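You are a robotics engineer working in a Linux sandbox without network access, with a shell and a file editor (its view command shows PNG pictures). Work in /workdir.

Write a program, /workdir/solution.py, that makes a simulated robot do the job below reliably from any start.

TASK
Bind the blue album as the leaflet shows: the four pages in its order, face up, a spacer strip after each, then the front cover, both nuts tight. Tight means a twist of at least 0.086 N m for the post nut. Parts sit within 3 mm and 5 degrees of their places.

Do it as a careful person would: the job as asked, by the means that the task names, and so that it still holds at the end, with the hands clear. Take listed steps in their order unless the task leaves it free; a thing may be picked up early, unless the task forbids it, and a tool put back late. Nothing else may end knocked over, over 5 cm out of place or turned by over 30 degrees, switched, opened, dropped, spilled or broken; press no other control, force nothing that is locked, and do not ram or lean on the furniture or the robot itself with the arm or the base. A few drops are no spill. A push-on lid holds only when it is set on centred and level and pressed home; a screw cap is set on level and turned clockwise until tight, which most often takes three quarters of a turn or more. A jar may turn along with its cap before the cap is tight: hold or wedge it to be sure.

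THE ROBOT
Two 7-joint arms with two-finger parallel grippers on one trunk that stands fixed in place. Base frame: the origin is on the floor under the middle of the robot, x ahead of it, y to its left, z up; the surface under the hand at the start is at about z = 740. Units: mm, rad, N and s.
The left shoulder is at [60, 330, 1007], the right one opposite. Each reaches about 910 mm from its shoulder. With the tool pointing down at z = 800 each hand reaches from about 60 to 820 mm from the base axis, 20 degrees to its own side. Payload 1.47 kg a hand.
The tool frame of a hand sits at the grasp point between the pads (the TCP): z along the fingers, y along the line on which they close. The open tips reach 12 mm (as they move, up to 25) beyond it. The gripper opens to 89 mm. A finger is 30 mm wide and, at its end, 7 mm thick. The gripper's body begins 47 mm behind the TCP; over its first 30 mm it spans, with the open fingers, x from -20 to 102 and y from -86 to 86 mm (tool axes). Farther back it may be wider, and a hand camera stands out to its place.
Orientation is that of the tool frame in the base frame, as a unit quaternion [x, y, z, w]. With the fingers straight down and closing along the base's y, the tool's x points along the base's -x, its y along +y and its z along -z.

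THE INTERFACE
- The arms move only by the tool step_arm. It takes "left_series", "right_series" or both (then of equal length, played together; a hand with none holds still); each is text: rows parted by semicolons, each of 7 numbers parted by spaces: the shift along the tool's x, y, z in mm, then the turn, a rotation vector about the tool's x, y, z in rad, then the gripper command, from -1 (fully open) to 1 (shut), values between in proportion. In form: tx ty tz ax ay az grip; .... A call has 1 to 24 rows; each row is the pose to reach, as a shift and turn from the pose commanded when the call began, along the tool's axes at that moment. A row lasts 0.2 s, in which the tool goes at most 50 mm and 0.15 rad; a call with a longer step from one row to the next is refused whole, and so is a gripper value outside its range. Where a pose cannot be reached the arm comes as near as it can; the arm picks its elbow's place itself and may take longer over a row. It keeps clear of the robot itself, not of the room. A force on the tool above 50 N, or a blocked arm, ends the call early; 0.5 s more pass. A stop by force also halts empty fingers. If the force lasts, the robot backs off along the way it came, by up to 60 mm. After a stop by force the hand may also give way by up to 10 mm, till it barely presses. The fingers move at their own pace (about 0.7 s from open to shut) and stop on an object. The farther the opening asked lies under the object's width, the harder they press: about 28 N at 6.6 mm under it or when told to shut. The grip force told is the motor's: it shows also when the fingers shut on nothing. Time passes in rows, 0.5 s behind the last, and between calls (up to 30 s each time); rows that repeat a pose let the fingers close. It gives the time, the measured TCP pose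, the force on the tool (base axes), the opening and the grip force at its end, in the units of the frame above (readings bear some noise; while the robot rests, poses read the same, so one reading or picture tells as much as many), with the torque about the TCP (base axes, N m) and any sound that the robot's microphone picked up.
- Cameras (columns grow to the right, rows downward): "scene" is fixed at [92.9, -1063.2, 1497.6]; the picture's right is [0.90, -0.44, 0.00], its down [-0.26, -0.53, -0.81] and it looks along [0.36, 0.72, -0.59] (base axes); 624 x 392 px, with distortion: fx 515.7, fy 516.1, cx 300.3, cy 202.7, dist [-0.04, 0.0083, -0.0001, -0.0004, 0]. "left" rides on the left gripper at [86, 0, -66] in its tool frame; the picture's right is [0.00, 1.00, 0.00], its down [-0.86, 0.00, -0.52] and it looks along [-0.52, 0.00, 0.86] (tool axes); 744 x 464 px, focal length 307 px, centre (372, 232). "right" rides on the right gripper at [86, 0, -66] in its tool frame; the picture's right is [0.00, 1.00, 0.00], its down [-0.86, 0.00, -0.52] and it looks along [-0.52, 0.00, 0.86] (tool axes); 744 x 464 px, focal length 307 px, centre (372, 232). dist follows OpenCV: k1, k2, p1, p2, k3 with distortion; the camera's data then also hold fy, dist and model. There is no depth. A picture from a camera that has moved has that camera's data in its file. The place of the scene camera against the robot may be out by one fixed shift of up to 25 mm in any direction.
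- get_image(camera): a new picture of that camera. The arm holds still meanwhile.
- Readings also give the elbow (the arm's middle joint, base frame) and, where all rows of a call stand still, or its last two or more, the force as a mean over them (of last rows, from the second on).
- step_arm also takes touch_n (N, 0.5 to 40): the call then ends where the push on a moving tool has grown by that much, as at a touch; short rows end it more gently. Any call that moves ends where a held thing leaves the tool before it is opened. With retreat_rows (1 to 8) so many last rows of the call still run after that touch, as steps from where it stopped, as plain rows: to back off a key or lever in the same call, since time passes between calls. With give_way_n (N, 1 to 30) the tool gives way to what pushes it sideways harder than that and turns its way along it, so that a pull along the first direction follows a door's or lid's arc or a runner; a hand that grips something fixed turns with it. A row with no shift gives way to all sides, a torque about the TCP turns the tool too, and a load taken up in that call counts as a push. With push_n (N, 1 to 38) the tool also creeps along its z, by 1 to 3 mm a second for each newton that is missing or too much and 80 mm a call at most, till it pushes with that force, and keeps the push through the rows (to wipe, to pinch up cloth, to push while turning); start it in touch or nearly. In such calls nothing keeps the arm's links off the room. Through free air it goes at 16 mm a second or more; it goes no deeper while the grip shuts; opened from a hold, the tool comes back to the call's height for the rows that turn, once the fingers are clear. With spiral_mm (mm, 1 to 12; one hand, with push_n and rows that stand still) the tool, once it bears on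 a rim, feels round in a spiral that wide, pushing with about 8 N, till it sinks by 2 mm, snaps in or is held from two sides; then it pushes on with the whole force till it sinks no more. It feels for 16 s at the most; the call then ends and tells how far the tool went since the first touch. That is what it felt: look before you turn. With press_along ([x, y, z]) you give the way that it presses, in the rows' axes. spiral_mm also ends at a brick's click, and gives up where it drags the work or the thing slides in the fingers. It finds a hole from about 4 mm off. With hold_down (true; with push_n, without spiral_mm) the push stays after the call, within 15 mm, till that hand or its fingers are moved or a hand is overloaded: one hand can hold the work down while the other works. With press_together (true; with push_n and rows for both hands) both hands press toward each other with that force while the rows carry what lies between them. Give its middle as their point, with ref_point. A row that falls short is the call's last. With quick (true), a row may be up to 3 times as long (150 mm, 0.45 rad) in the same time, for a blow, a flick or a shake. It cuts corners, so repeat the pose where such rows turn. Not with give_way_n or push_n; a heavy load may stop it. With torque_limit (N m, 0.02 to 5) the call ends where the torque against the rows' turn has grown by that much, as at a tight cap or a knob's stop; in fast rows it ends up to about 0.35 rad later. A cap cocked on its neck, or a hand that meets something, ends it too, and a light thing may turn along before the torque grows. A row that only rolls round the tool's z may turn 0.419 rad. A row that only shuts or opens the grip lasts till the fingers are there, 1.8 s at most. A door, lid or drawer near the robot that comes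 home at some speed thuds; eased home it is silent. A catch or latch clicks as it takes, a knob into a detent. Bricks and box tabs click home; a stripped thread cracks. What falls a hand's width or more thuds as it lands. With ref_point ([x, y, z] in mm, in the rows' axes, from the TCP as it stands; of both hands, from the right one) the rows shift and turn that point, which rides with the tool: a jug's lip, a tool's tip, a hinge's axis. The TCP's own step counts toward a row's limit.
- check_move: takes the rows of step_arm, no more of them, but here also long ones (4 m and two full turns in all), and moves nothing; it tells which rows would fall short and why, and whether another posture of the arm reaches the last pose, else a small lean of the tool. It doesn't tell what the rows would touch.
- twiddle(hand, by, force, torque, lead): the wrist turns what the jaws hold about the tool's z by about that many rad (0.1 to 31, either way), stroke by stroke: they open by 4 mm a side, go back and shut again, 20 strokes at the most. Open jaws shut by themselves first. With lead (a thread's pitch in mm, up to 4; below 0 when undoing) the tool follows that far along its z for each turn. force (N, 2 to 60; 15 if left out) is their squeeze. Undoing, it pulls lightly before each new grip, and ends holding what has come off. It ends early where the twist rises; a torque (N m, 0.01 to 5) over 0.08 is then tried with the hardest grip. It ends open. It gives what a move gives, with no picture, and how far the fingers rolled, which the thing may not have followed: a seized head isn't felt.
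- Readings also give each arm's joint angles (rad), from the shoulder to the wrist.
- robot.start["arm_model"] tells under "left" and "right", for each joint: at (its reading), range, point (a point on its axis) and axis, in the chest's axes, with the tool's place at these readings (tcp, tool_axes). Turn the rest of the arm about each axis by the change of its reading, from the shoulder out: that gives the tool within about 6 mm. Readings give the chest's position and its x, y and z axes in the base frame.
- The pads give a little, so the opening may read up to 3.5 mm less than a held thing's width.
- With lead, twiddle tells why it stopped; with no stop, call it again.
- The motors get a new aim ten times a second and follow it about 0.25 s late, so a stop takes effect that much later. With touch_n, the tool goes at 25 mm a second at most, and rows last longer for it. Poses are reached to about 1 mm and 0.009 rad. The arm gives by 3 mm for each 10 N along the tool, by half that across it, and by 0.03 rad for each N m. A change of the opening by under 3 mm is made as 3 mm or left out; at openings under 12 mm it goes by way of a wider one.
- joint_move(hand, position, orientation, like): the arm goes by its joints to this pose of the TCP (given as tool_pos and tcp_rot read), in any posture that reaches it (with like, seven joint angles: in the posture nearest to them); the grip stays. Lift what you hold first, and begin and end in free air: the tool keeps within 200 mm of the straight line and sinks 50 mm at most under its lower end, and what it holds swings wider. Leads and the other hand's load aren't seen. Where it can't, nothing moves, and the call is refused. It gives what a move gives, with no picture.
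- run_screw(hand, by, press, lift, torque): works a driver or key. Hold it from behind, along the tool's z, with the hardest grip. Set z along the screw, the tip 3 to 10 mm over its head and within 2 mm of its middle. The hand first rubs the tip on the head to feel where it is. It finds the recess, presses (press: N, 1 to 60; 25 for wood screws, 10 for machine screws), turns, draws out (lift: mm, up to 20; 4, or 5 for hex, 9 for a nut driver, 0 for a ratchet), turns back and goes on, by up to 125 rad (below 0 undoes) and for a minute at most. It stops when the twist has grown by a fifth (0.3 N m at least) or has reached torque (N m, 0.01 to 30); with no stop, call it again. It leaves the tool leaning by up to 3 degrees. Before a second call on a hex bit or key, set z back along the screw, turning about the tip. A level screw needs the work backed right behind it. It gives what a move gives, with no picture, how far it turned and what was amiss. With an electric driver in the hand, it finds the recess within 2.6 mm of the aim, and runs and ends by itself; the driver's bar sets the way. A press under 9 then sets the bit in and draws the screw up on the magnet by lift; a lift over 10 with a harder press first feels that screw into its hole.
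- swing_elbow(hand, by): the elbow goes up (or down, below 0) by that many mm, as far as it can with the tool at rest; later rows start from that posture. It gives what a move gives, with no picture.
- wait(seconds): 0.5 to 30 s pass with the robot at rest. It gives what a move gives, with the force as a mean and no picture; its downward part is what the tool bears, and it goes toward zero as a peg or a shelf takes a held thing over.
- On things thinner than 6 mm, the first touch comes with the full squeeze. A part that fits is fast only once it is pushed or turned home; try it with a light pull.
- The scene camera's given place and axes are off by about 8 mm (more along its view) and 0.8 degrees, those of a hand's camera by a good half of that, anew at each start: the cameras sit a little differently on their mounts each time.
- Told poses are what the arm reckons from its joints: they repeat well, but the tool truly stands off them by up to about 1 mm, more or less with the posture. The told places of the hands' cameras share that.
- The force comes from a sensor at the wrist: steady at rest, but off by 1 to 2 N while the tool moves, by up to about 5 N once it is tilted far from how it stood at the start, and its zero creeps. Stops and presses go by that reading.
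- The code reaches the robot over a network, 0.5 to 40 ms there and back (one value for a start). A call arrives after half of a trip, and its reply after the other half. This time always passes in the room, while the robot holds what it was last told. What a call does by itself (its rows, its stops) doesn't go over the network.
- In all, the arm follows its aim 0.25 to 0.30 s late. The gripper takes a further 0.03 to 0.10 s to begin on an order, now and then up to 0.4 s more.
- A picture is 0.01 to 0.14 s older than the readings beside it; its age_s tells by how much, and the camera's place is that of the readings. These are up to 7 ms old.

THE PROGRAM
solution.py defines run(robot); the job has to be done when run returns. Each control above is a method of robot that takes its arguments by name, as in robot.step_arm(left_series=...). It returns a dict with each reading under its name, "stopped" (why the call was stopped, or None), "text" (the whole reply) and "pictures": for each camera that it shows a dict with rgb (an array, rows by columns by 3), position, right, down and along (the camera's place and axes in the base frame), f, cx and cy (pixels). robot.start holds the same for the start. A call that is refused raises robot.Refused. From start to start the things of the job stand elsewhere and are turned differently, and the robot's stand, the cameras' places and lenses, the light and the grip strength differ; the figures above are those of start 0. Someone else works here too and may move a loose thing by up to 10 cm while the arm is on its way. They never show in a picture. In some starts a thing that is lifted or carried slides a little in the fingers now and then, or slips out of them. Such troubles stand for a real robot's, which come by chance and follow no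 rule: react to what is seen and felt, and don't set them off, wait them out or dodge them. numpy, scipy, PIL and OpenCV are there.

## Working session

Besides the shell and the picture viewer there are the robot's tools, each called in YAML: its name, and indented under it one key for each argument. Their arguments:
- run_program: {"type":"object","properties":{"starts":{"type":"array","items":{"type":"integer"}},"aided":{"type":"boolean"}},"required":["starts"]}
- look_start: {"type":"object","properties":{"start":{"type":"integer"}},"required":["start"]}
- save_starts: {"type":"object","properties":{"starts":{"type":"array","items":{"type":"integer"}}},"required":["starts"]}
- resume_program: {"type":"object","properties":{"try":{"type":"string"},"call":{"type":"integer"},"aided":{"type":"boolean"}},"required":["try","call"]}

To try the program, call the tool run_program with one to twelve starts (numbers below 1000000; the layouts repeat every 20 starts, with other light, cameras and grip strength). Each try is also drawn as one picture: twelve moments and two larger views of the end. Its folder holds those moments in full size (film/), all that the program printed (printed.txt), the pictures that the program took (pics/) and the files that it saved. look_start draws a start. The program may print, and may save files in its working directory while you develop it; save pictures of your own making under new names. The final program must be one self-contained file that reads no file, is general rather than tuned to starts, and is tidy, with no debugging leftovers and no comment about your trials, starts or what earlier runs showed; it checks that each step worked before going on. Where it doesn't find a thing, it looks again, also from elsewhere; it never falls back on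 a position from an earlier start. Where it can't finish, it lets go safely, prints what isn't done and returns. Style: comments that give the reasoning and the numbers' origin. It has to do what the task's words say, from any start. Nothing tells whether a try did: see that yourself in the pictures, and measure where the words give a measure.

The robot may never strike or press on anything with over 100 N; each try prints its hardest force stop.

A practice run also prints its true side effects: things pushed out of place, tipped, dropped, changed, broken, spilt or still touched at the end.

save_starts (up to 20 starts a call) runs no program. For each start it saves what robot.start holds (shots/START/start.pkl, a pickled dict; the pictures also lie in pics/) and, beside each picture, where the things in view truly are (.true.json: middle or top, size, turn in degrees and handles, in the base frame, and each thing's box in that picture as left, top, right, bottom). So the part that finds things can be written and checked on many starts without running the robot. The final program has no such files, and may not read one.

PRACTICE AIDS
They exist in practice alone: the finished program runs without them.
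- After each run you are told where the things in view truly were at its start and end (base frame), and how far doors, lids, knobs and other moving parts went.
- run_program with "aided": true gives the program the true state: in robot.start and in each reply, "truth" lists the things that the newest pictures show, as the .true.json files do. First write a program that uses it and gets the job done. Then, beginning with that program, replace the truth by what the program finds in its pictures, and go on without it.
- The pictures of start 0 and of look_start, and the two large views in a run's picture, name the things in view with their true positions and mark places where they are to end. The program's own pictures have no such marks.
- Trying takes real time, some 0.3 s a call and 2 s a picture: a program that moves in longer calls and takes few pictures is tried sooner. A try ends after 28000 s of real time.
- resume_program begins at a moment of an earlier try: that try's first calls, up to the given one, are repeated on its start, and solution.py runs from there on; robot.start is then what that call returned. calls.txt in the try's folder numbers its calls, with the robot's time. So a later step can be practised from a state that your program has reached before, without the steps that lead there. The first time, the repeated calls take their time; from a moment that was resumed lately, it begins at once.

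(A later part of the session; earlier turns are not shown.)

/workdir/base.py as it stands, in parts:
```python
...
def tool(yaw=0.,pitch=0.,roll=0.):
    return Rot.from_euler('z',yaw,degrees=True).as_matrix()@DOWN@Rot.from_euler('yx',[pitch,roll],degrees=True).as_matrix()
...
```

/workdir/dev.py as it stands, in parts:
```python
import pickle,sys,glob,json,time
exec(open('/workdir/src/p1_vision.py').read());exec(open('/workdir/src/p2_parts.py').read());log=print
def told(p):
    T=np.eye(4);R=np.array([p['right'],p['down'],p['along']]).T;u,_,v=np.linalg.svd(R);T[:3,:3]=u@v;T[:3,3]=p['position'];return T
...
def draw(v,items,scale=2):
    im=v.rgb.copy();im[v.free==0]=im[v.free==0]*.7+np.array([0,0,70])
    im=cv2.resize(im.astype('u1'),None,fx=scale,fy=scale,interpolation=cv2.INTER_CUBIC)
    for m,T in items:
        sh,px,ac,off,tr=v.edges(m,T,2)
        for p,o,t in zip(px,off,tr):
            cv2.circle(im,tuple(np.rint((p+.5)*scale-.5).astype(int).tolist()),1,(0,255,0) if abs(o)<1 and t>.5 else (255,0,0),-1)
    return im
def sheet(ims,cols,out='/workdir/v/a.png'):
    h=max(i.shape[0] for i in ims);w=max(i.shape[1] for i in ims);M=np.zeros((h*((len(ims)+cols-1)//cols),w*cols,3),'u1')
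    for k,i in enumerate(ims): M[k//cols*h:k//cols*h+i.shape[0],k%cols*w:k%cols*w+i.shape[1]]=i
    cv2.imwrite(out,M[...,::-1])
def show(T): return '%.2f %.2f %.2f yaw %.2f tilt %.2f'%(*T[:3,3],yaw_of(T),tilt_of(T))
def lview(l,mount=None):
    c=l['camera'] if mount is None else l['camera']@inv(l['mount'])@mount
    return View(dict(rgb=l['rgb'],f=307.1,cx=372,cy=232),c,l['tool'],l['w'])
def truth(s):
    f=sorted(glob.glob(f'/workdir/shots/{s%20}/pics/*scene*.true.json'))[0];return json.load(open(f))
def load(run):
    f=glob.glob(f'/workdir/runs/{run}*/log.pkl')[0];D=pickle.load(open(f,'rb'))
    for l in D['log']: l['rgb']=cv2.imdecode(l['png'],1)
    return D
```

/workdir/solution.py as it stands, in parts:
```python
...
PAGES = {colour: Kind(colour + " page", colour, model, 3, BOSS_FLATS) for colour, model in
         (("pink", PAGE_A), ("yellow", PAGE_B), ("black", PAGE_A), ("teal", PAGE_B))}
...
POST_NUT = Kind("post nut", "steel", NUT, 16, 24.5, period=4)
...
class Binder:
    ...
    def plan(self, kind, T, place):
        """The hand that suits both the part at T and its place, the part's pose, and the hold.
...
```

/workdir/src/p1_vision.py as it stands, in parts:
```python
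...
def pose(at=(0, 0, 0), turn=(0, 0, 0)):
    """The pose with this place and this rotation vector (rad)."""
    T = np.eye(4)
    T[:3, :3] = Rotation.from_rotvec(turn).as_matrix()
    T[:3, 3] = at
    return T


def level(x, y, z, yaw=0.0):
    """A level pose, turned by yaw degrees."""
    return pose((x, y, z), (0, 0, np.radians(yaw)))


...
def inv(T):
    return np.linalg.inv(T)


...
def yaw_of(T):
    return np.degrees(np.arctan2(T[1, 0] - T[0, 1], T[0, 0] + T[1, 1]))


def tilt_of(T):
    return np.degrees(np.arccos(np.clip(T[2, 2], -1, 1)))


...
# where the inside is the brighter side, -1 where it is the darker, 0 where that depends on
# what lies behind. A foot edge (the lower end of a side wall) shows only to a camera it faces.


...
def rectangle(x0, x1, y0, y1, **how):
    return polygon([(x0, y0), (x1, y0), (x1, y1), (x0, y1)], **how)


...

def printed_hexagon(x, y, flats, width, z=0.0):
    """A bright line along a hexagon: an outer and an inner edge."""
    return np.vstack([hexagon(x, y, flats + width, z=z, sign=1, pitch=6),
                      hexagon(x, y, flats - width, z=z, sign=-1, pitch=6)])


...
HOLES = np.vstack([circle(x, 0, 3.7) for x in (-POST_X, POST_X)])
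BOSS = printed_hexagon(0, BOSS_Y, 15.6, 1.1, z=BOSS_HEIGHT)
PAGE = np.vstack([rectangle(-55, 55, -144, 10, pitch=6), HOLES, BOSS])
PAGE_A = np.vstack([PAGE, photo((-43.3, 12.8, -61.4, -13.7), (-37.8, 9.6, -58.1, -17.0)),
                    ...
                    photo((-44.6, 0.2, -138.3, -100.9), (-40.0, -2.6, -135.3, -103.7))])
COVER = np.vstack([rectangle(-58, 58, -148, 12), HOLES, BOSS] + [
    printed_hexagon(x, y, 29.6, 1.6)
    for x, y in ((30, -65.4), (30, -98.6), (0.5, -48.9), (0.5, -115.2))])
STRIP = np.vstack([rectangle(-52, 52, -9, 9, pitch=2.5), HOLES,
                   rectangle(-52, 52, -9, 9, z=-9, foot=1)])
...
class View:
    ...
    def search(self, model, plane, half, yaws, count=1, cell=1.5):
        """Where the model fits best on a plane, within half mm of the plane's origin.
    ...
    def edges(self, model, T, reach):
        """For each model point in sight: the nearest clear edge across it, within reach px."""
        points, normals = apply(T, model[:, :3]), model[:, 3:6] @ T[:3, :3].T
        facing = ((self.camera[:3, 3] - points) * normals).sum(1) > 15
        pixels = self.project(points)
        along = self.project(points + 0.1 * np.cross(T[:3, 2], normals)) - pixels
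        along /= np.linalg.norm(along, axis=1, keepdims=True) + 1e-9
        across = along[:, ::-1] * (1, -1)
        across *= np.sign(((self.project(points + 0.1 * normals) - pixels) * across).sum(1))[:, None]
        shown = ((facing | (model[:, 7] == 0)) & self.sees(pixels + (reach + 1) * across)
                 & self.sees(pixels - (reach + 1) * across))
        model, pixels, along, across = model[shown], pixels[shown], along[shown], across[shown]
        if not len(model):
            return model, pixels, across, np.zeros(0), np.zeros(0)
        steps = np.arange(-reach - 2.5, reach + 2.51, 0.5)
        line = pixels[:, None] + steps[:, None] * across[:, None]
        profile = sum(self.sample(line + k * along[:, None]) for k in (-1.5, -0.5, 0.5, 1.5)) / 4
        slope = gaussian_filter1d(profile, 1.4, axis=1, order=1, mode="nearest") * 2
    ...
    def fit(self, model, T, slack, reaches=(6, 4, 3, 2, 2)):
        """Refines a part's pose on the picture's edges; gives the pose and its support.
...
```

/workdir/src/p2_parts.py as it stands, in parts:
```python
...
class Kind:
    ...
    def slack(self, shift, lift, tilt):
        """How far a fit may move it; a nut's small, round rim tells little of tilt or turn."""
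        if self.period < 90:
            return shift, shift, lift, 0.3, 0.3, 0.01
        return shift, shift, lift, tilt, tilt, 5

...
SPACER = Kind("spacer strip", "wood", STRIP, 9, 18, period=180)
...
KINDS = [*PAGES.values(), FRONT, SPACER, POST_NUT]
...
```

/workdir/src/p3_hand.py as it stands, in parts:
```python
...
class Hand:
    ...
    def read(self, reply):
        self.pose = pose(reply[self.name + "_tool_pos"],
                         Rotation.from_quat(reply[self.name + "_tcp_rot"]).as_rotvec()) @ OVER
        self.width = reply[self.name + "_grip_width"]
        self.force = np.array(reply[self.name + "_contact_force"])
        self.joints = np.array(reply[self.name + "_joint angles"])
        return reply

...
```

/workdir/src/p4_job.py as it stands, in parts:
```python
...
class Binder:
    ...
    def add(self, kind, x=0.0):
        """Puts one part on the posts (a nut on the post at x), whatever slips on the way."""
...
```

```bash
cd /workdir; for s in 40 42 45 49; do echo == $s; grep -v 'EXTRA get_image\|EXTRA step' runs/017_start$s/dbg.txt | cut -c1-150 | awk '/FETCH post nut/{f=1} f' | grep 'confirm\|twiddle\|FALLEN\|FETCH\|seated\|nut on' | head -22; done
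```

```text
== 40
[241 p65 342s] FETCH post nut left 497.18 63.94 766.08 y0.00 t0.01 hold 0.00 0.00 9.50 y0.00 t0.00
[243 p66 344s] confirm post nut 1.0 496.62 63.13 766.25 y-0.00 t0.02 True
[247 p67 347s] confirm post nut 1.0 496.54 63.19 766.45 y-0.00 t0.04 True
[270 p68 385s] nut on 2.7 [-0.5  0.  -0.1]
[271 p68 445s] EXTRA twiddle {'fingers rolled': 16.232, 'strokes': 6}
[273 p69 446s] confirm post nut 0.8 616.58 18.90 824.18 y-0.39 t0.08 True
[274 p69 506s] EXTRA twiddle {'fingers rolled': 15.708, 'strokes': 6}
[277 p70 508s] confirm post nut 0.68 617.74 18.90 821.88 y-0.39 t0.04 True
[278 p70 552s] STOP twiddle the twist at the wrist rose to the torque asked for
[278 p70 552s] EXTRA twiddle {'fingers rolled': 6.336, 'strokes': 5}
[282 p71 554s] confirm post nut 0.67 617.27 17.97 821.32 y-0.39 t0.03 True
[283 p71 566s] STOP twiddle the twist at the wrist rose to the torque asked for
[283 p71 566s] EXTRA twiddle {'fingers rolled': 0.017, 'strokes': 2}
[289 p72 580s] confirm post nut 1.0 615.22 17.64 823.47 y-0.39 t0.03 True
[289 p72 580s] seated? -1.83 -0.34 1.25 y-0.00 t0.03
[289 p72 580s] FETCH post nut right 495.26 -163.84 765.73 y-0.00 t0.03 hold 0.00 0.00 9.50 y0.00 t0.00
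[292 p73 585s] confirm post nut 1.0 495.76 -162.89 766.00 y-0.00 t0.07 True
[294 p74 586s] confirm post nut 1.0 495.65 -163.13 765.93 y-0.00 t0.08 True
[308 p75 612s] nut on 2.0 [-2.2  0.3  0.1]
[309 p75 674s] EXTRA twiddle {'fingers rolled': 20.769, 'strokes': 7}
[313 p76 677s] confirm post nut 0.88 552.14 16.82 823.51 y0.16 t0.11 True
[314 p76 737s] EXTRA twiddle {'fingers rolled': 16.406, 'strokes': 6}
== 42
[300 p70 468s] FETCH post nut right 444.05 -164.50 765.23 y-0.00 t0.02 hold 0.00 0.00 9.50 y0.00 t0.00
[303 p71 474s] confirm post nut 1.0 445.17 -164.54 765.46 y-0.00 t0.04 True
[306 p72 476s] confirm post nut 1.0 445.70 -163.95 765.41 y0.00 t0.04 True
[321 p73 498s] nut on 2.4 [ 0.  -0.4  0.2]
[322 p73 562s] EXTRA twiddle {'fingers rolled': 20.944, 'strokes': 7}
[324 p74 562s] confirm post nut 0.83 564.93 17.25 824.26 y0.08 t0.07 True
[325 p74 622s] EXTRA twiddle {'fingers rolled': 16.057, 'strokes': 6}
[327 p75 623s] confirm post nut 0.8 565.06 18.15 822.08 y0.08 t0.02 True
[328 p75 645s] STOP twiddle the twist at the wrist rose to the torque asked for
[328 p75 645s] EXTRA twiddle {'fingers rolled': 0.716, 'strokes': 2}
[335 p76 651s] confirm post nut 0.65 565.15 16.96 819.79 y0.08 t0.07 True
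[337 p76 653s] FALLEN post nut [565.62  17.46 821.09]
[341 p77 665s] FETCH post nut left 563.33 17.00 826.12 y0.00 t0.00 hold 0.00 0.00 9.50 y0.00 t0.00
[344 p78 672s] confirm post nut 1.0 564.28 17.61 825.40 y-0.00 t0.01 True
[346 p79 673s] confirm post nut 0.96 566.01 17.72 821.53 y-0.00 t0.00 True
[356 p80 685s] FALLEN post nut [566.56  18.75 830.53]
[358 p81 686s] FETCH post nut left 567.88 17.93 833.03 y-0.00 t0.02 hold 0.00 0.00 9.50 y0.00 t0.00
[360 p82 688s] confirm post nut 0.98 567.25 17.94 832.09 y0.00 t0.04 True
[364 p83 691s] confirm post nut 0.57 569.99 16.72 828.06 y0.00 t0.02 True
[366 p84 693s] FETCH post nut left 446.46 64.44 764.96 y-0.00 t0.04 hold 0.00 0.00 9.50 y0.00 t0.00
[368 p85 700s] confirm post nut 1.0 447.21 63.26 765.44 y0.00 t0.06 True
[371 p86 702s] confirm post nut 1.0 446.74 63.27 765.30 y0.00 t0.08 True
== 45
[252 p65 374s] FETCH post nut right 397.55 -14.51 766.29 y-0.00 t0.06 hold 0.00 0.00 9.50 y0.00 t0.00
[255 p66 379s] confirm post nut 1.0 397.87 -14.15 766.22 y0.00 t0.08 True
[258 p67 382s] confirm post nut 1.0 398.05 -14.37 766.00 y0.00 t0.09 True
[267 p68 394s] nut on 3.2 [-0.2 -0.4  0.8]
[268 p68 458s] EXTRA twiddle {'fingers rolled': 20.769, 'strokes': 7}
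[272 p69 461s] confirm post nut 0.9 517.51 166.21 824.16 y0.08 t0.05 True
[273 p69 520s] EXTRA twiddle {'fingers rolled': 15.882, 'strokes': 6}
[278 p70 524s] confirm post nut 0.85 517.84 165.85 821.71 y0.08 t0.04 True
[279 p70 546s] STOP twiddle the twist at the wrist rose to the torque asked for
[279 p70 546s] EXTRA twiddle {'fingers rolled': 1.466, 'strokes': 3}
[281 p71 547s] confirm post nut 0.83 518.66 166.54 821.21 y0.08 t0.06 True
[282 p71 558s] STOP twiddle the twist at the wrist rose to the torque asked for
[282 p71 558s] EXTRA twiddle {'fingers rolled': 0.017, 'strokes': 2}
[289 p72 577s] confirm post nut 1.0 515.93 165.51 822.72 y0.08 t0.02 True
[289 p72 577s] seated? -1.74 -0.94 0.79 y-0.00 t0.02
[289 p72 577s] FETCH post nut left 397.35 214.23 765.16 y-0.00 t0.02 hold 0.00 0.00 9.50 y0.00 t0.00
[292 p73 582s] confirm post nut 1.0 397.52 213.23 765.18 y0.00 t0.02 True
[295 p74 584s] confirm post nut 1.0 396.79 213.35 765.35 y0.00 t0.04 True
[310 p75 606s] nut on 2.5 [-0.4  0.1  0.7]
[311 p75 665s] EXTRA twiddle {'fingers rolled': 16.406, 'strokes': 6}
[318 p76 671s] confirm post nut 0.69 452.81 168.20 822.83 y0.08 t0.06 True
[319 p76 731s] EXTRA twiddle {'fingers rolled': 15.708, 'strokes': 6}
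== 49
[250 p62 374s] FETCH post nut right 396.27 -113.87 765.03 y-0.00 t0.04 hold 0.00 0.00 9.50 y0.00 t0.00
[253 p63 380s] confirm post nut 1.0 396.64 -112.56 765.04 y-0.00 t0.05 True
[255 p64 381s] confirm post nut 1.0 396.23 -112.33 765.05 y-0.00 t0.05 True
[266 p65 400s] nut on 2.3 [-0.2  0.6  0.6]
[267 p65 464s] EXTRA twiddle {'fingers rolled': 20.769, 'strokes': 7}
[269 p66 464s] confirm post nut 0.79 516.16 68.11 822.25 y0.13 t0.06 True
[270 p66 541s] STOP twiddle the twist at the wrist rose to the torque asked for
[270 p66 541s] EXTRA twiddle {'fingers rolled': 17.139, 'strokes': 8}
[275 p67 544s] confirm post nut 0.62 516.23 68.18 819.44 y0.13 t0.06 True
[277 p67 546s] FALLEN post nut [516.37  68.57 820.75]
[282 p68 560s] FETCH post nut left 514.18 68.26 824.52 y0.00 t0.00 hold 0.00 0.00 9.50 y0.00 t0.00
[285 p69 566s] confirm post nut 1.0 514.65 68.17 823.02 y0.00 t0.02 True
[290 p70 570s] confirm post nut 0.92 515.30 67.78 821.34 y0.00 t0.02 True
[303 p71 584s] FALLEN post nut [516.53  67.25 837.24]
[305 p72 586s] FETCH post nut left 522.00 68.54 831.30 y-0.00 t0.02 hold 0.00 0.00 9.50 y0.00 t0.00
[307 p73 588s] confirm post nut 1.0 521.80 68.60 830.90 y-0.00 t0.04 True
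[309 p74 589s] confirm post nut 0.85 524.44 68.41 826.79 y-0.00 t0.01 True
[320 p75 602s] nut on 1.6 [ 0.  -0.5 -1.8]
[321 p75 612s] STOP twiddle the twist at the wrist rose to the torque asked for
[321 p75 612s] EXTRA twiddle {'fingers rolled': 0.017, 'strokes': 2}
[325 p76 617s] confirm post nut 0.65 518.52 69.52 822.65 y0.08 t0.00 True
[325 p76 617s] FALLEN post nut [516.76  68.09 821.26]
```

```bash
cd /workdir; cat > summ.py <<'E'
import sys,re,glob
for d in sorted(sum((glob.glob(f'/workdir/runs/{a}*') for a in sys.argv[1:] if a!='-a'),[])):
    print('==',d.split('/')[-1], open(d+'/printed.txt').read().strip()[-110:])
    last=''
    for l in open(d+'/dbg.txt'):
        l=l.rstrip()
        if 'FETCH' in l:
            last=l
            if 'post nut' in l and '-n' in sys.argv: break
        w=l.split()
        odd=any(k in l for k in ('FALLEN','REFUSED','TRAVEL','NOTE')) or ('STOP' in l and 'twist' not in l)
        if 'confirm' in l:
            s=float(re.search(r'confirm \D+([\d.]+)',l).group(1)); odd|=s<0.75 or 'False' in l
        if 'CAL ' in l: odd|=float(w[-1])>0.7
        if ' cal ' in l: odd|=float(w[4])<0.95
        if 'in hand' in l:
            odd|=max(map(float,re.search(r'hand \[(.*?)\]',l).group(1).split(',')))<0.65 or float(w[-1][1:])>2.5
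        if ' work ' in l: odd|=float(w[4])>1.2
        if odd: print('  ',l[:170],'|',' '.join(last.split()[4:7]))
E
python3 summ.py 017 -n
```

```text
== 017_start40 w page', 'spacer strip', 'black page', 'spacer strip', 'teal page', 'spacer strip', 'front cover', 'post nut']
   [93 p29 144s] confirm yellow page 0.1 592.23 232.01 753.32 y-2.88 t0.46 True | yellow page left
   [226 p62 323s] confirm front cover 0.68 424.47 18.39 753.49 y-2.16 t0.43 True | front cover left
== 017_start41 rip', 'yellow page', 'spacer strip', 'black page', 'spacer strip', 'teal page', 'spacer strip', 'front cover']
== 017_start42 rip', 'yellow page', 'spacer strip', 'black page', 'spacer strip', 'teal page', 'spacer strip', 'front cover']
   [124 p35 185s] in hand [0.6, 0.61, 0.55] 0.90 1.16 16.89 y-0.02 t0.44 | spacer strip right
   [133 p35 207s] work 1.5 11 7.0 -0.63 0.23 62.03 y-0.18 t0.36 [-1.5  0.6 -0.3] | spacer strip right
   [135 p35 214s] work 2.0 11 7.8 -0.93 0.83 61.23 y-0.18 t0.36 [-1.3  0.   0.8] | spacer strip right
   [136 p36 214s] in hand [0.56, 0.58, 0.37] 0.91 0.88 16.63 y-0.02 t0.29 | spacer strip right
   [147 p37 238s] work 1.5 11 10.2 -0.69 0.22 58.81 y0.36 t0.23 [-2.2  0.   0.3] | spacer strip right
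   [277 p64 415s] FALLEN front cover [534.93 -49.67 804.77] | front cover left
== 017_start43 The album is bound and both nuts are tight.
   [242 p59 363s] confirm front cover 0.68 423.36 18.32 753.16 y-1.85 t0.34 True | front cover left
== 017_start45 The album is bound and both nuts are tight.
   [114 p34 183s] confirm spacer strip 0.3 491.80 -247.81 758.54 y-1.08 t0.88 False | spacer strip right
== 017_start47 rip', 'yellow page', 'spacer strip', 'black page', 'spacer strip', 'teal page', 'spacer strip', 'front cover']
   [227 p59 328s] STOP step_arm stopped in row 7 (left hand): the held thing left the tool; the commanded pose is now the measured one | front cover left
   [231 p60 333s] confirm front cover 0.4 484.93 67.63 804.65 y-0.19 t0.40 False | front cover left
   [231 p60 333s] FALLEN front cover [322.47   0.22 838.14] | front cover left
== 017_start48 The album is bound and both nuts are tight.
== 017_start49 rip', 'yellow page', 'spacer strip', 'black page', 'spacer strip', 'teal page', 'spacer strip', 'front cover']
```

```bash
cd /workdir; grep -v 'EXTRA get_image\|EXTRA step' runs/017_start42/dbg.txt | cut -c1-170 | awk -F'[[ ]' '($2>=112 && $2<=156)||($2>=262 && $2<=300)'; echo; grep -v 'EXTRA get_image\|EXTRA step' runs/017_start47/dbg.txt | cut -c1-170 | awk -F'[[ ]' '($2>=220 && $2<=253)'
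```

```text
[112 p32 167s] confirm yellow page 0.94 535.69 19.07 767.16 y-0.22 t0.37 True
[112 p32 167s] seated? 0.66 0.74 -0.60 y-0.13 t0.37
[112 p32 167s] FETCH spacer strip right 535.90 -393.81 758.15 y-2.76 t0.54 hold 0.00 0.00 16.50 y0.00 t0.00
[115 p33 172s] confirm spacer strip 0.88 536.94 -394.77 758.69 y-2.89 t0.21 True
[118 p34 174s] confirm spacer strip 0.86 536.90 -395.09 758.00 y-2.94 t0.53 True
[120 p34 178s] down 0.54 -0.25 -0.80 y0.19 t0.12 [-0.3 -0.2  0.3]
[121 p34 179s] grip 17.9 0.55 -0.35 -0.30 y0.19 t0.12 [ 0.4 -0.5  1. ]
[124 p35 185s] in hand [0.6, 0.61, 0.55] 0.90 1.16 16.89 y-0.02 t0.44
[127 p35 189s] work 0 11 -0.0 0.30 0.32 69.03 y-0.18 t0.37 [ 0.2 -0.1  0.6]
[129 p35 195s] work 1.0 11 0.1 0.20 0.52 68.93 y-0.18 t0.37 [ 0.  -0.4  1.2]
[131 p35 201s] work 1.0 11 0.6 -0.63 0.13 68.43 y-0.18 t0.36 [-0.8  0.   1. ]
[133 p35 207s] work 1.5 11 7.0 -0.63 0.23 62.03 y-0.18 t0.36 [-1.5  0.6 -0.3]
[135 p35 214s] work 2.0 11 7.8 -0.93 0.83 61.23 y-0.18 t0.36 [-1.3  0.   0.8]
[136 p36 214s] in hand [0.56, 0.58, 0.37] 0.91 0.88 16.63 y-0.02 t0.29
[138 p37 215s] in hand [0.68, 0.64, 0.47] 0.88 0.80 16.40 y0.02 t0.35
[142 p37 220s] work 0 11 -0.2 -0.26 0.12 69.21 y0.36 t0.26 [-0.4 -0.2  0.1]
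[144 p37 227s] work 1.0 11 7.3 -0.82 -0.18 61.71 y0.36 t0.33 [-0.1 -0.2  0.3]
[146 p37 233s] work 1.0 11 9.2 -1.06 0.32 59.81 y0.36 t0.26 [-0.4 -0.2 -0.4]
[147 p37 238s] work 1.5 11 10.2 -0.69 0.22 58.81 y0.36 t0.23 [-2.2  0.   0.3]
[148 p38 238s] in hand [0.65, 0.65, 0.49] 1.58 0.80 16.30 y0.04 t0.57
[149 p38 239s] work 0 43.5 19.8 -1.63 -0.45 49.22 y0.33 t0.80 [-0.7 -0.7 -0.3]
[151 p38 245s] work 1.0 43.5 23.3 -1.73 0.05 45.72 y0.33 t0.80 [-0.7 -0.2  0.1]
[153 p38 252s] work 1.0 43.5 43.8 -1.63 -0.45 25.22 y0.33 t0.80 [ 0.1 -0.2  0.1]
[154 p38 253s] seat -0.1 [ 0.1 -0.3  0.6]
[262 p61 392s] down -0.66 0.17 -0.26 y-0.02 t0.17 [0.  0.4 0.1]
[263 p61 394s] grip 29.9 -0.26 -0.01 1.24 y-0.13 t0.34 [-1.   1.6  3.5]
[266 p62 398s] in hand [0.82, 0.82, 0.82] -0.30 -81.96 26.46 y0.05 t0.29
[270 p62 405s] work 0 11 9.2 0.13 0.47 54.82 y0.04 t0.52 [0.  0.3 0.3]
[271 p62 410s] work 1.0 11 10.1 0.38 0.27 53.92 y0.04 t0.52 [ 0.5  0.6 -0.5]
[272 p63 410s] in hand [0.76, 0.77, 0.4] -0.27 -81.75 26.75 y-0.03 t0.29
[272 p63 410s] work 0 10.5 10.4 0.23 0.06 53.62 y0.12 t0.52 [ 0.5  0.6 -0.5]
[273 p63 411s] seat 2.4 [0.  0.4 0.4]
[277 p64 415s] confirm front cover 0.84 535.37 18.50 801.88 y0.05 t0.61 True
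[277 p64 415s] seated? 0.34 0.17 -2.88 y0.13 t0.61
[277 p64 415s] FALLEN front cover [534.93 -49.67 804.77]
[279 p65 416s] seen []
[279 p65 416s] seen [('blue', '534.00 18.47 803.30 y0.06 t0.98')]
[279 p65 416s] FETCH front cover left 534.00 18.47 803.30 y0.06 t0.98 hold 0.00 -82.00 25.50 y0.00 t0.00
[281 p66 444s] confirm front cover 0.86 535.38 18.23 802.39 y0.03 t0.59 True
[284 p67 446s] confirm front cover 0.86 535.05 18.50 803.27 y0.15 t0.88 True
[286 p67 449s] down -0.33 -0.86 -0.32 y-0.03 t0.05 [-0.2  0.5  1.2]
[287 p67 450s] grip 29.9 -0.43 -0.64 0.77 y-0.15 t0.27 [0.  0.  2.6]
[290 p68 453s] in hand [0.84, 0.84, 0.83] -0.73 -81.58 26.41 y0.06 t0.11
[293 p68 458s] work 0 11 9.1 0.18 -0.48 54.93 y0.03 t0.15 [0.1 0.1 0.3]
[294 p68 463s] work 1.0 11 10.9 0.15 -0.53 53.07 y-0.08 t0.03 [ 0.8  0.8 -0.3]
[295 p69 463s] in hand [0.79, 0.55, 0.38] -0.72 -81.80 26.28 y-0.00 t0.18
[295 p69 463s] work 0 10.5 10.6 0.10 -0.25 53.41 y-0.03 t0.21 [ 0.8  0.8 -0.3]
[296 p69 465s] seat 2.0 [ 0.2  0.2 -0.3]
[300 p70 468s] confirm front cover 0.83 535.33 17.88 802.61 y-0.20 t0.87 True
[300 p70 468s] seated? 0.29 -0.45 -2.16 y-0.11 t0.87
[300 p70 468s] FETCH post nut right 444.05 -164.50 765.23 y-0.00 t0.02 hold 0.00 0.00 9.50 y0.00 t0.00

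[221 p58 321s] confirm front cover 0.91 324.51 67.68 753.13 y-1.98 t0.47 True
[223 p59 322s] confirm front cover 0.84 324.77 67.72 753.68 y-2.09 t0.23 True
[225 p59 326s] down 0.10 -0.48 -2.07 y0.02 t0.34 [ 0.2 -0.1  0.3]
[226 p59 327s] grip 30.0 0.32 -0.87 -1.17 y0.14 t0.11 [0.  0.4 3.8]
[227 p59 328s] STOP step_arm stopped in row 7 (left hand): the held thing left the tool; the commanded pose is now the measured one
[231 p60 333s] confirm front cover 0.4 484.93 67.63 804.65 y-0.19 t0.40 False
[231 p60 333s] FALLEN front cover [322.47   0.22 838.14]
[233 p61 335s] seen [('blue', '326.26 63.27 752.72 y-2.56 t0.55')]
[233 p61 335s] FETCH front cover left 326.26 63.27 752.72 y-2.56 t0.55 hold 0.00 -82.00 25.50 y0.00 t0.00
[235 p62 346s] confirm front cover 0.92 326.33 64.17 753.23 y-2.47 t0.43 True
[237 p63 347s] confirm front cover 0.85 326.00 64.38 753.53 y-2.44 t0.28 True
[239 p63 350s] down 0.11 -0.17 -2.17 y0.38 t0.18 [ 0.3 -0.1  0.3]
[240 p63 351s] grip 30.0 0.33 -0.76 -0.86 y0.26 t0.10 [-0.7  0.6  4. ]
[243 p64 356s] in hand [0.84, 0.84, 0.67] 0.15 -81.80 24.64 y0.19 t0.20
[247 p64 362s] work 0 11 11.4 0.49 -0.49 52.59 y0.06 t0.16 [-0.2 -0.2 -0.1]
[248 p65 362s] in hand [0.81, 0.81, 0.41] -0.04 -81.61 24.71 y0.18 t0.24
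[248 p65 362s] work 0 10.5 11.5 0.57 -0.69 52.45 y0.08 t0.23 [-0.2 -0.2 -0.1]
[249 p65 363s] seat 1.7 [ 0.1 -0.5  0.1]
[253 p66 367s] confirm front cover 0.93 485.35 66.71 804.40 y-0.13 t0.49 True
[253 p66 367s] seated? 0.48 -0.85 -1.80 y0.00 t0.49
[253 p66 367s] FETCH post nut right 396.25 -114.30 765.12 y-0.00 t0.04 hold 0.00 0.00 9.50 y0.00 t0.00
```

```bash
cd /workdir; cat > a2.py <<'E'
from dev import *
D=load('017_start42');L=D['log']
ims=[]
v=lview(L[35]);H=v.tool@np.diag([-1.,1,-1,1])
T=H@inv(pose((0.55,0,16.2)))
T2,s=v.fit(STRIP,T,(3,3,2,3,3,5),(12,8,6,4,3,2,2));print(s,show(inv(T2)@H))
ims.append(draw(v,[(STRIP,T2)],2)[100:928,380:1130])
v=lview(L[64]);T=L[64]['album']@pose((0,0,52))
T2,s=v.fit(COVER,T,(2,2,2,2,2,5),(6,4,3,2,2));print(s,show(inv(T)@T2))
ims.append(draw(v,[(COVER,T2)],2)[0:828,300:1200])
sheet(ims,2)
E
python3 a2.py
```

```text
0.599036842754706 1.13 1.15 16.26 yaw -0.06 tilt 0.68
0.8424892448090447 0.32 0.21 -2.71 yaw 0.13 tilt 0.70
```

View /workdir/v/a.png

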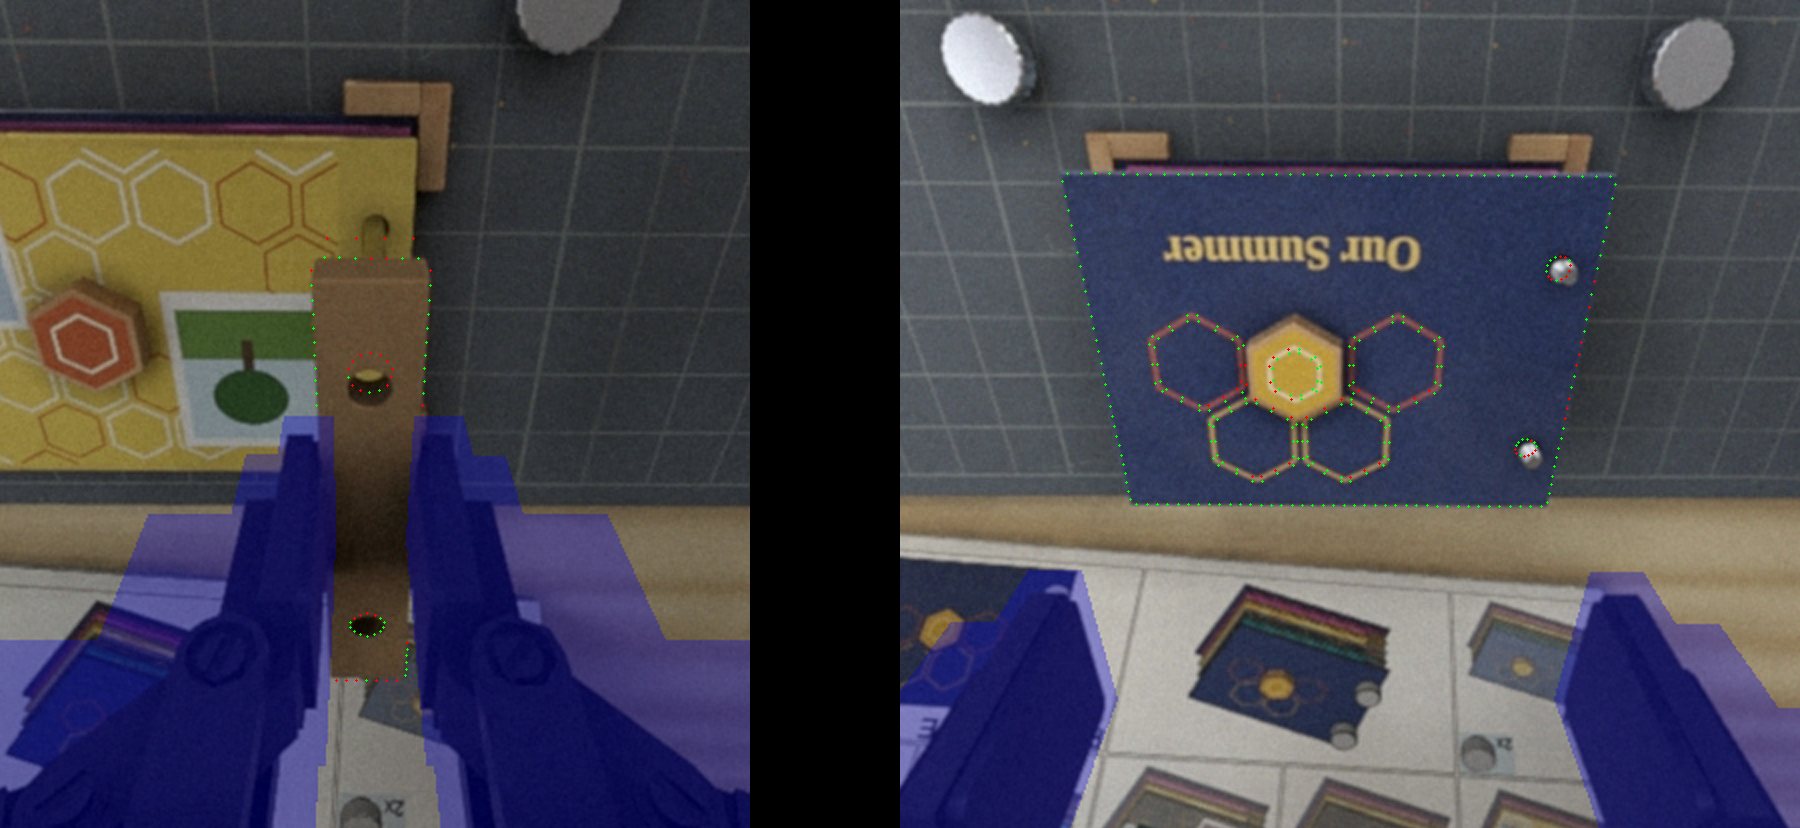

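```bash
cd /workdir; python3 - <<'E'
p='src/p1_vision.py';s=open(p).read()
s=s.replace('''# what lies behind. A foot edge (the lower end of a side wall) shows only to a camera it faces.
''','''# what lies behind. An edge with foot 1 counts only if its side wall faces the camera, one with
# foot -1 only if it doesn't: of a thin wall just the outer edge can be told.
''')
s=s.replace('''def printed_hexagon(''','''def slab(x0, x1, y0, y1, thick, pitch):
    """A sheet's silhouette."""
    return np.vstack([rectangle(x0, x1, y0, y1, foot=-1, pitch=pitch),
                      rectangle(x0, x1, y0, y1, z=-thick, foot=1, pitch=pitch)])


def printed_hexagon(''')
s=s.replace("PAGE = np.vstack([rectangle(-55, 55, -144, 10, pitch=6), HOLES, BOSS])","PAGE = np.vstack([slab(-55, 55, -144, 10, 3, pitch=6), HOLES, BOSS])")
s=s.replace("COVER = np.vstack([rectangle(-58, 58, -148, 12), HOLES, BOSS] + [","COVER = np.vstack([slab(-58, 58, -148, 12, 4, pitch=4), HOLES, BOSS] + [")
s=s.replace('''        facing = ((self.camera[:3, 3] - points) * normals).sum(1) > 15
''','''        facing = np.sign(((self.camera[:3, 3] - points) * normals).sum(1) - 10)
''')
s=s.replace("shown = ((facing | (model[:, 7] == 0)) &","shown = ((facing * model[:, 7] >= 0) &")
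open(p,'w').write(s)
E
cat > a3.py <<'E'
from dev import *
import re
OVER=np.diag([-1.,1,-1,1])
K={k.name:k for k in KINDS}
def old(m): 
    m=m.copy()
    if (m[:,7]==-1).any(): m=m[m[:,7]!=1];m[:,7]=0
    return m
res={}
for run in sys.argv[1:]:
  for d in sorted(glob.glob(f'/workdir/runs/{run}*')):
    D=load(d.split('/')[-1]);L=D['log'];first=False
    for l in open(d+'/dbg.txt'):
        p=int(l.split()[1][1:])
        if 'FALLEN post nut' in l: break
        if 'FETCH' in l:
            kind=K[re.search(r'FETCH (.*?) (left|right)',l).group(1)];w=l.split()
            hold=level(*map(float,w[-5:-2]),float(w[-2][1:]))@pose(turn=(0,-np.radians(float(w[-1][1:])),0))
        if ' grip ' in l:
            w=l.split();h=hold@pose(list(map(float,w[5:8])));first=True
        if 'in hand' in l and first:
            first=False
            v=lview(L[p]);H=v.tool@OVER;T=H@inv(h)
            out=[]
            for m,starts,re_ in ((old(kind.model),[(0,z) for z in (0,2.5,5)],(12,8,6,4,3,2,2)),(kind.model,[(x,z) for x in (0,-2.5,2.5) for z in (0,2.5,5)],(5,4,3,2,2))):
                f=[v.fit(m,H@pose((x,0,-z))@inv(h),kind.slack(3,2,3),re_) for x,z in starts]
                U,s=max(f,key=lambda f:f[1]);e=inv(T)@U
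                out+=[s,*e[:3,3]]
            res.setdefault(kind.name,[]).append(out)
            if abs(out[1]-out[5])>0.5 or abs(out[3]-out[7])>.8 or out[4]<.7: print(d[-10:],p,kind.name,np.round(out,2))
np.set_printoptions(suppress=True,precision=2,linewidth=200)
for k,r in res.items(): r=np.array(r);print(k,len(r),'\n mean',r.mean(0),'\n sd  ',r.std(0),'min',r.min(0)[[0,4]])
E
python3 a3.py 017 015_start22
```

```text
17_start41 40 black page [ 0.88  0.49 -0.45 -0.14  0.87  1.   -0.38 -0.28]
17_start42 35 spacer strip [ 0.62 -0.28 -1.47 -0.65  0.94  2.59 -1.44 -1.01]
17_start42 42 black page [ 0.85  0.2  -0.62 -0.36  0.85  0.74 -0.54 -0.51]
17_start43 65 post nut [ 0.99  1.31  0.5  -1.56  0.99 -0.6   0.3   0.33]
pink page 9 
 mean [ 0.89 -0.04 -0.31 -0.49  0.89  0.21 -0.23 -0.6 ] 
 sd   [0.04 0.28 0.62 1.17 0.01 0.3  0.63 1.17] min [0.83 0.87]
spacer strip 36 
 mean [ 0.97  0.29 -0.28 -0.47  0.98  0.42 -0.27 -0.54] 
 sd   [0.06 0.29 0.59 0.33 0.02 0.47 0.59 0.38] min [0.62 0.93]
yellow page 9 
 mean [ 0.91 -0.14 -0.62 -0.07  0.95 -0.02 -0.61 -0.11] 
 sd   [0.05 0.11 0.54 0.18 0.03 0.11 0.54 0.18] min [0.84 0.9 ]
black page 9 
 mean [ 0.87 -0.08 -0.26 -0.24  0.87  0.25 -0.18 -0.35] 
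 sd   [0.05 0.47 0.6  0.32 0.03 0.48 0.59 0.32] min [0.78 0.81]
teal page 9 
 mean [ 0.9  -0.06 -0.42  0.01  0.94  0.04 -0.41 -0.02] 
 sd   [0.05 0.17 0.57 0.22 0.04 0.17 0.56 0.21] min [0.81 0.87]
front cover 10 
 mean [ 0.83  0.41 -0.63 -0.15  0.84  0.54 -0.65 -0.15] 
 sd   [0.01 0.39 0.55 0.32 0.02 0.4  0.55 0.32] min [0.82 0.82]
post nut 12 
 mean [ 0.94  0.28 -0.21 -0.52  0.94  0.11 -0.22 -0.36] 
 sd   [0.05 0.5  0.65 0.39 0.04 0.59 0.63 0.43] min [0.86 0.87]
```

```bash
cd /workdir; python3 - <<'E'
from dev import *
for s in range(20):
    t=truth(s);t=t['things'] if isinstance(t,dict) else t
    print(s,[ (a['centre'][:2],a['yaw']) for a in t if a['name'].startswith('back')],[(a['centre'][:2],a['yaw']) for a in t if 'leaflet' in a['name']],[(a['centre'][:2],a['yaw']) for a in t if 'strip' in a['name'] and abs(abs(a['yaw'])-90)>4])
E
cat > a4.py <<'E'
from dev import *
import re
K={k.name:k for k in KINDS}
res={}
for run in sys.argv[1:]:
  for d in sorted(glob.glob(f'/workdir/runs/{run}*')):
    D=load(d.split('/')[-1]);L=D['log'];z=0;seen=set()
    for l in open(d+'/dbg.txt'):
        p=int(l.split()[1][1:])
        if 'FETCH post nut' in l: break
        if 'FETCH' in l: kind=K[re.search(r'FETCH (.*?) (left|right)',l).group(1)]
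        if 'seated?' in l:
            if kind is SPACER or kind not in seen: z+=kind.thick
            seen.add(kind)
            v=lview(L[p]);T=L[p]['album']@pose((0,0,z))
            U,s=v.fit(kind.model,T,kind.slack(2,2,2),(5,4,3,2,2));e=inv(T)@U
            res.setdefault(kind.name,[]).append([s,*e[:3,3],yaw_of(e),tilt_of(e)])
np.set_printoptions(suppress=True,precision=2,linewidth=200)
for k,r in res.items(): r=np.array(r);print(k,len(r),'mean',r.mean(0),'min',r.min(0),'max',r.max(0))
E
python3 a4.py 017
```

```text
0 [([585.0, -50.0], -90.0)] [([793.0, -128.0], -92.0)] []
1 [([585.0, -50.0], -90.0)] [] []
2 [([535.0, -50.0], -90.0)] [([764.0, -119.0], -96.0)] [([398.0, -408.0], 80.0)]
3 [([585.0, -50.0], -90.0)] [] []
4 [([635.0, 50.0], -90.0)] [] [([624.0, -292.0], 107.0)]
5 [([485.0, 100.0], -90.0)] [([745.0, 56.0], -75.0)] [([499.0, 429.0], 79.0)]
6 [([535.0, 0.0], -90.0)] [([743.0, -34.0], -88.0)] [([528.0, 362.0], -4.0)]
7 [([485.0, 0.0], -90.0)] [([737.0, -72.0], -101.0)] [([507.0, -343.0], -72.0)]
8 [([535.0, 0.0], -90.0)] [([778.0, -51.0], -96.0)] []
9 [([485.0, 0.0], -90.0)] [([752.0, 68.0], -87.0)] []
10 [([635.0, 0.0], -90.0)] [] [([476.0, -359.0], 165.0), ([505.0, 345.0], 97.0)]
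11 [([585.0, -100.0], -90.0)] [] [([451.0, -454.0], 54.0), ([465.0, 251.0], -115.0)]
12 [([535.0, -50.0], -90.0)] [] [([376.0, 312.0], 28.0), ([539.0, -386.0], 95.0)]
13 [([535.0, 0.0], -90.0)] [([791.0, 71.0], -77.0)] []
14 [([485.0, 100.0], -90.0)] [([738.0, 189.0], -81.0)] [([366.0, 458.0], 52.0), ([491.0, -262.0], -121.0), ([483.0, 452.0], -136.0)]
15 [([535.0, 50.0], -90.0)] [([780.0, 45.0], -97.0)] [([417.0, -302.0], 66.0)]
16 [([535.0, 0.0], -90.0)] [([791.0, -77.0], -89.0)] []
17 [([535.0, 0.0], -90.0)] [] [([402.0, -335.0], 77.0)]
18 [([485.0, 50.0], -90.0)] [([715.0, -57.0], -83.0)] [([488.0, -309.0], 179.0), ([492.0, 413.0], -171.0)]
19 [([585.0, 0.0], -90.0)] [] []
pink page 8 mean [ 0.95 -0.07  0.13 -0.58  0.02  0.26] min [ 0.9  -1.36 -0.5  -0.82 -0.16  0.1 ] max [ 0.97  1.28  0.61 -0.28  0.3   0.46]
spacer strip 32 mean [ 0.88 -0.52 -0.15 -0.37 -0.04  1.42] min [ 0.75 -1.4  -1.55 -1.84 -0.52  0.28] max [0.96 0.56 1.28 1.26 0.42 2.63]
yellow page 8 mean [ 0.96  0.05 -0.05 -0.59 -0.05  0.31] min [ 0.93 -1.08 -1.02 -0.97 -0.2   0.23] max [ 0.97  0.79  0.74 -0.33  0.13  0.44]
black page 8 mean [ 0.89 -0.35  0.07 -0.59  0.26  0.57] min [ 0.81 -1.08 -1.37 -0.84 -0.06  0.42] max [ 0.95  0.18  0.65 -0.16  0.64  0.81]
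teal page 8 mean [ 0.97  0.09 -0.04 -1.09  0.07  0.28] min [ 0.95 -0.58 -0.67 -1.36 -0.26  0.17] max [ 0.98  0.91  0.89 -0.72  0.31  0.41]
front cover 9 mean [ 0.9  -0.17 -0.34 -1.63  0.16  0.64] min [ 0.8  -1.23 -0.89 -2.32 -0.07  0.45] max [ 0.94  0.63  0.3  -0.85  0.41  0.85]
```

```bash
cd /workdir; cat > a5.py <<'E'
import pickle
exec(open('/workdir/solution.py').read().split('import pickle as _pk')[0]);log=lambda *a:None
class R: start=pickle.load(open('/workdir/shots/0/start.pkl','rb'))
b=Binder(R)
for h in b.hands: print(h.shoulder)
import inspect
for ax in (585,635,660):
  for ay in (-100,-50,0,50,100):
    for h in b.hands: h.album=level(ax,ay+68,753)
    out=[]
    for kind,x,y in ((PAGES['pink'],-150,-146),(PAGES['pink'],5,-146),(PAGES['pink'],-150,284),(PAGES['pink'],5,284),(SPACER,-150,-345),(SPACER,5,-345),(SPACER,-150,345),(SPACER,5,345),(POST_NUT,-87,113),(POST_NUT,-87,-113)):
        for px in ((32,-32) if kind is POST_NUT else (0,)):
          try:
            h,T,hold=b.plan(kind,level(ax+x,ay+y,755),pose((px,0,10)));out.append(h.name[0]+'%d'%round(tilt_of(hold)))
          except Unfinished: out.append('--')
    print(ax,ay,out)
E
python3 a5.py
```

```text
[  60.  330. 1007.]
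[  60. -330. 1007.]
585 -100 ['r0', 'r0', 'l0', 'l0', 'r0', 'r0', 'l0', 'l0', 'l0', 'l0', 'r0', 'r0']
585 -50 ['r0', 'r0', 'l0', 'l0', 'r0', 'r0', 'l0', 'l0', 'l0', 'l0', 'r0', 'r0']
585 0 ['r0', 'r0', 'l0', 'l0', 'r0', 'r0', 'l0', 'l0', 'l0', 'l0', 'r0', 'r0']
585 50 ['r0', 'r0', 'l0', 'l0', 'r0', 'r0', 'l0', 'l0', 'l0', 'l0', 'l0', 'r0']
585 100 ['r0', 'r0', 'l0', 'l0', 'l0', 'r14', 'l0', 'l0', 'l0', 'l0', 'l0', 'l0']
635 -100 ['r0', 'r0', 'r0', 'r7', 'r0', 'r0', 'l0', 'l0', 'r0', 'l0', 'r0', 'r0']
635 -50 ['r0', 'r0', 'l0', 'l0', 'r0', 'r0', 'l0', 'l0', 'l0', 'l0', 'l0', 'r0']
635 0 ['r0', 'r0', 'l0', 'l0', 'r7', 'r7', 'l0', 'l0', 'l0', 'l0', 'l0', 'r0']
635 50 ['r0', 'r0', 'l0', 'l0', 'r14', 'r14', 'l0', 'l0', 'l0', 'l0', 'l0', 'l0']
635 100 ['l0', 'r7', 'l0', 'l0', 'l7', '--', 'l0', 'l0', 'l0', 'l0', 'l0', 'l0']
660 -100 ['r0', 'r0', 'r0', 'l14', 'r0', 'r0', 'l7', 'l7', '--', 'l0', '--', 'r0']
660 -50 ['r0', 'r0', 'r0', 'l7', 'r0', 'r0', 'l0', 'l0', '--', 'l0', '--', 'r0']
660 0 ['r0', 'r0', 'l0', 'l0', 'r7', 'r7', 'l0', 'l0', 'l0', 'l0', 'l0', 'r0']
660 50 ['l0', 'r7', 'l0', 'l0', 'r14', 'r14', 'l0', 'l0', 'l0', 'l0', 'l0', 'l0']
660 100 ['l0', 'r14', 'l0', 'l0', 'l14', '--', 'l0', 'l0', 'l0', 'l0', 'l0', 'l0']
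```

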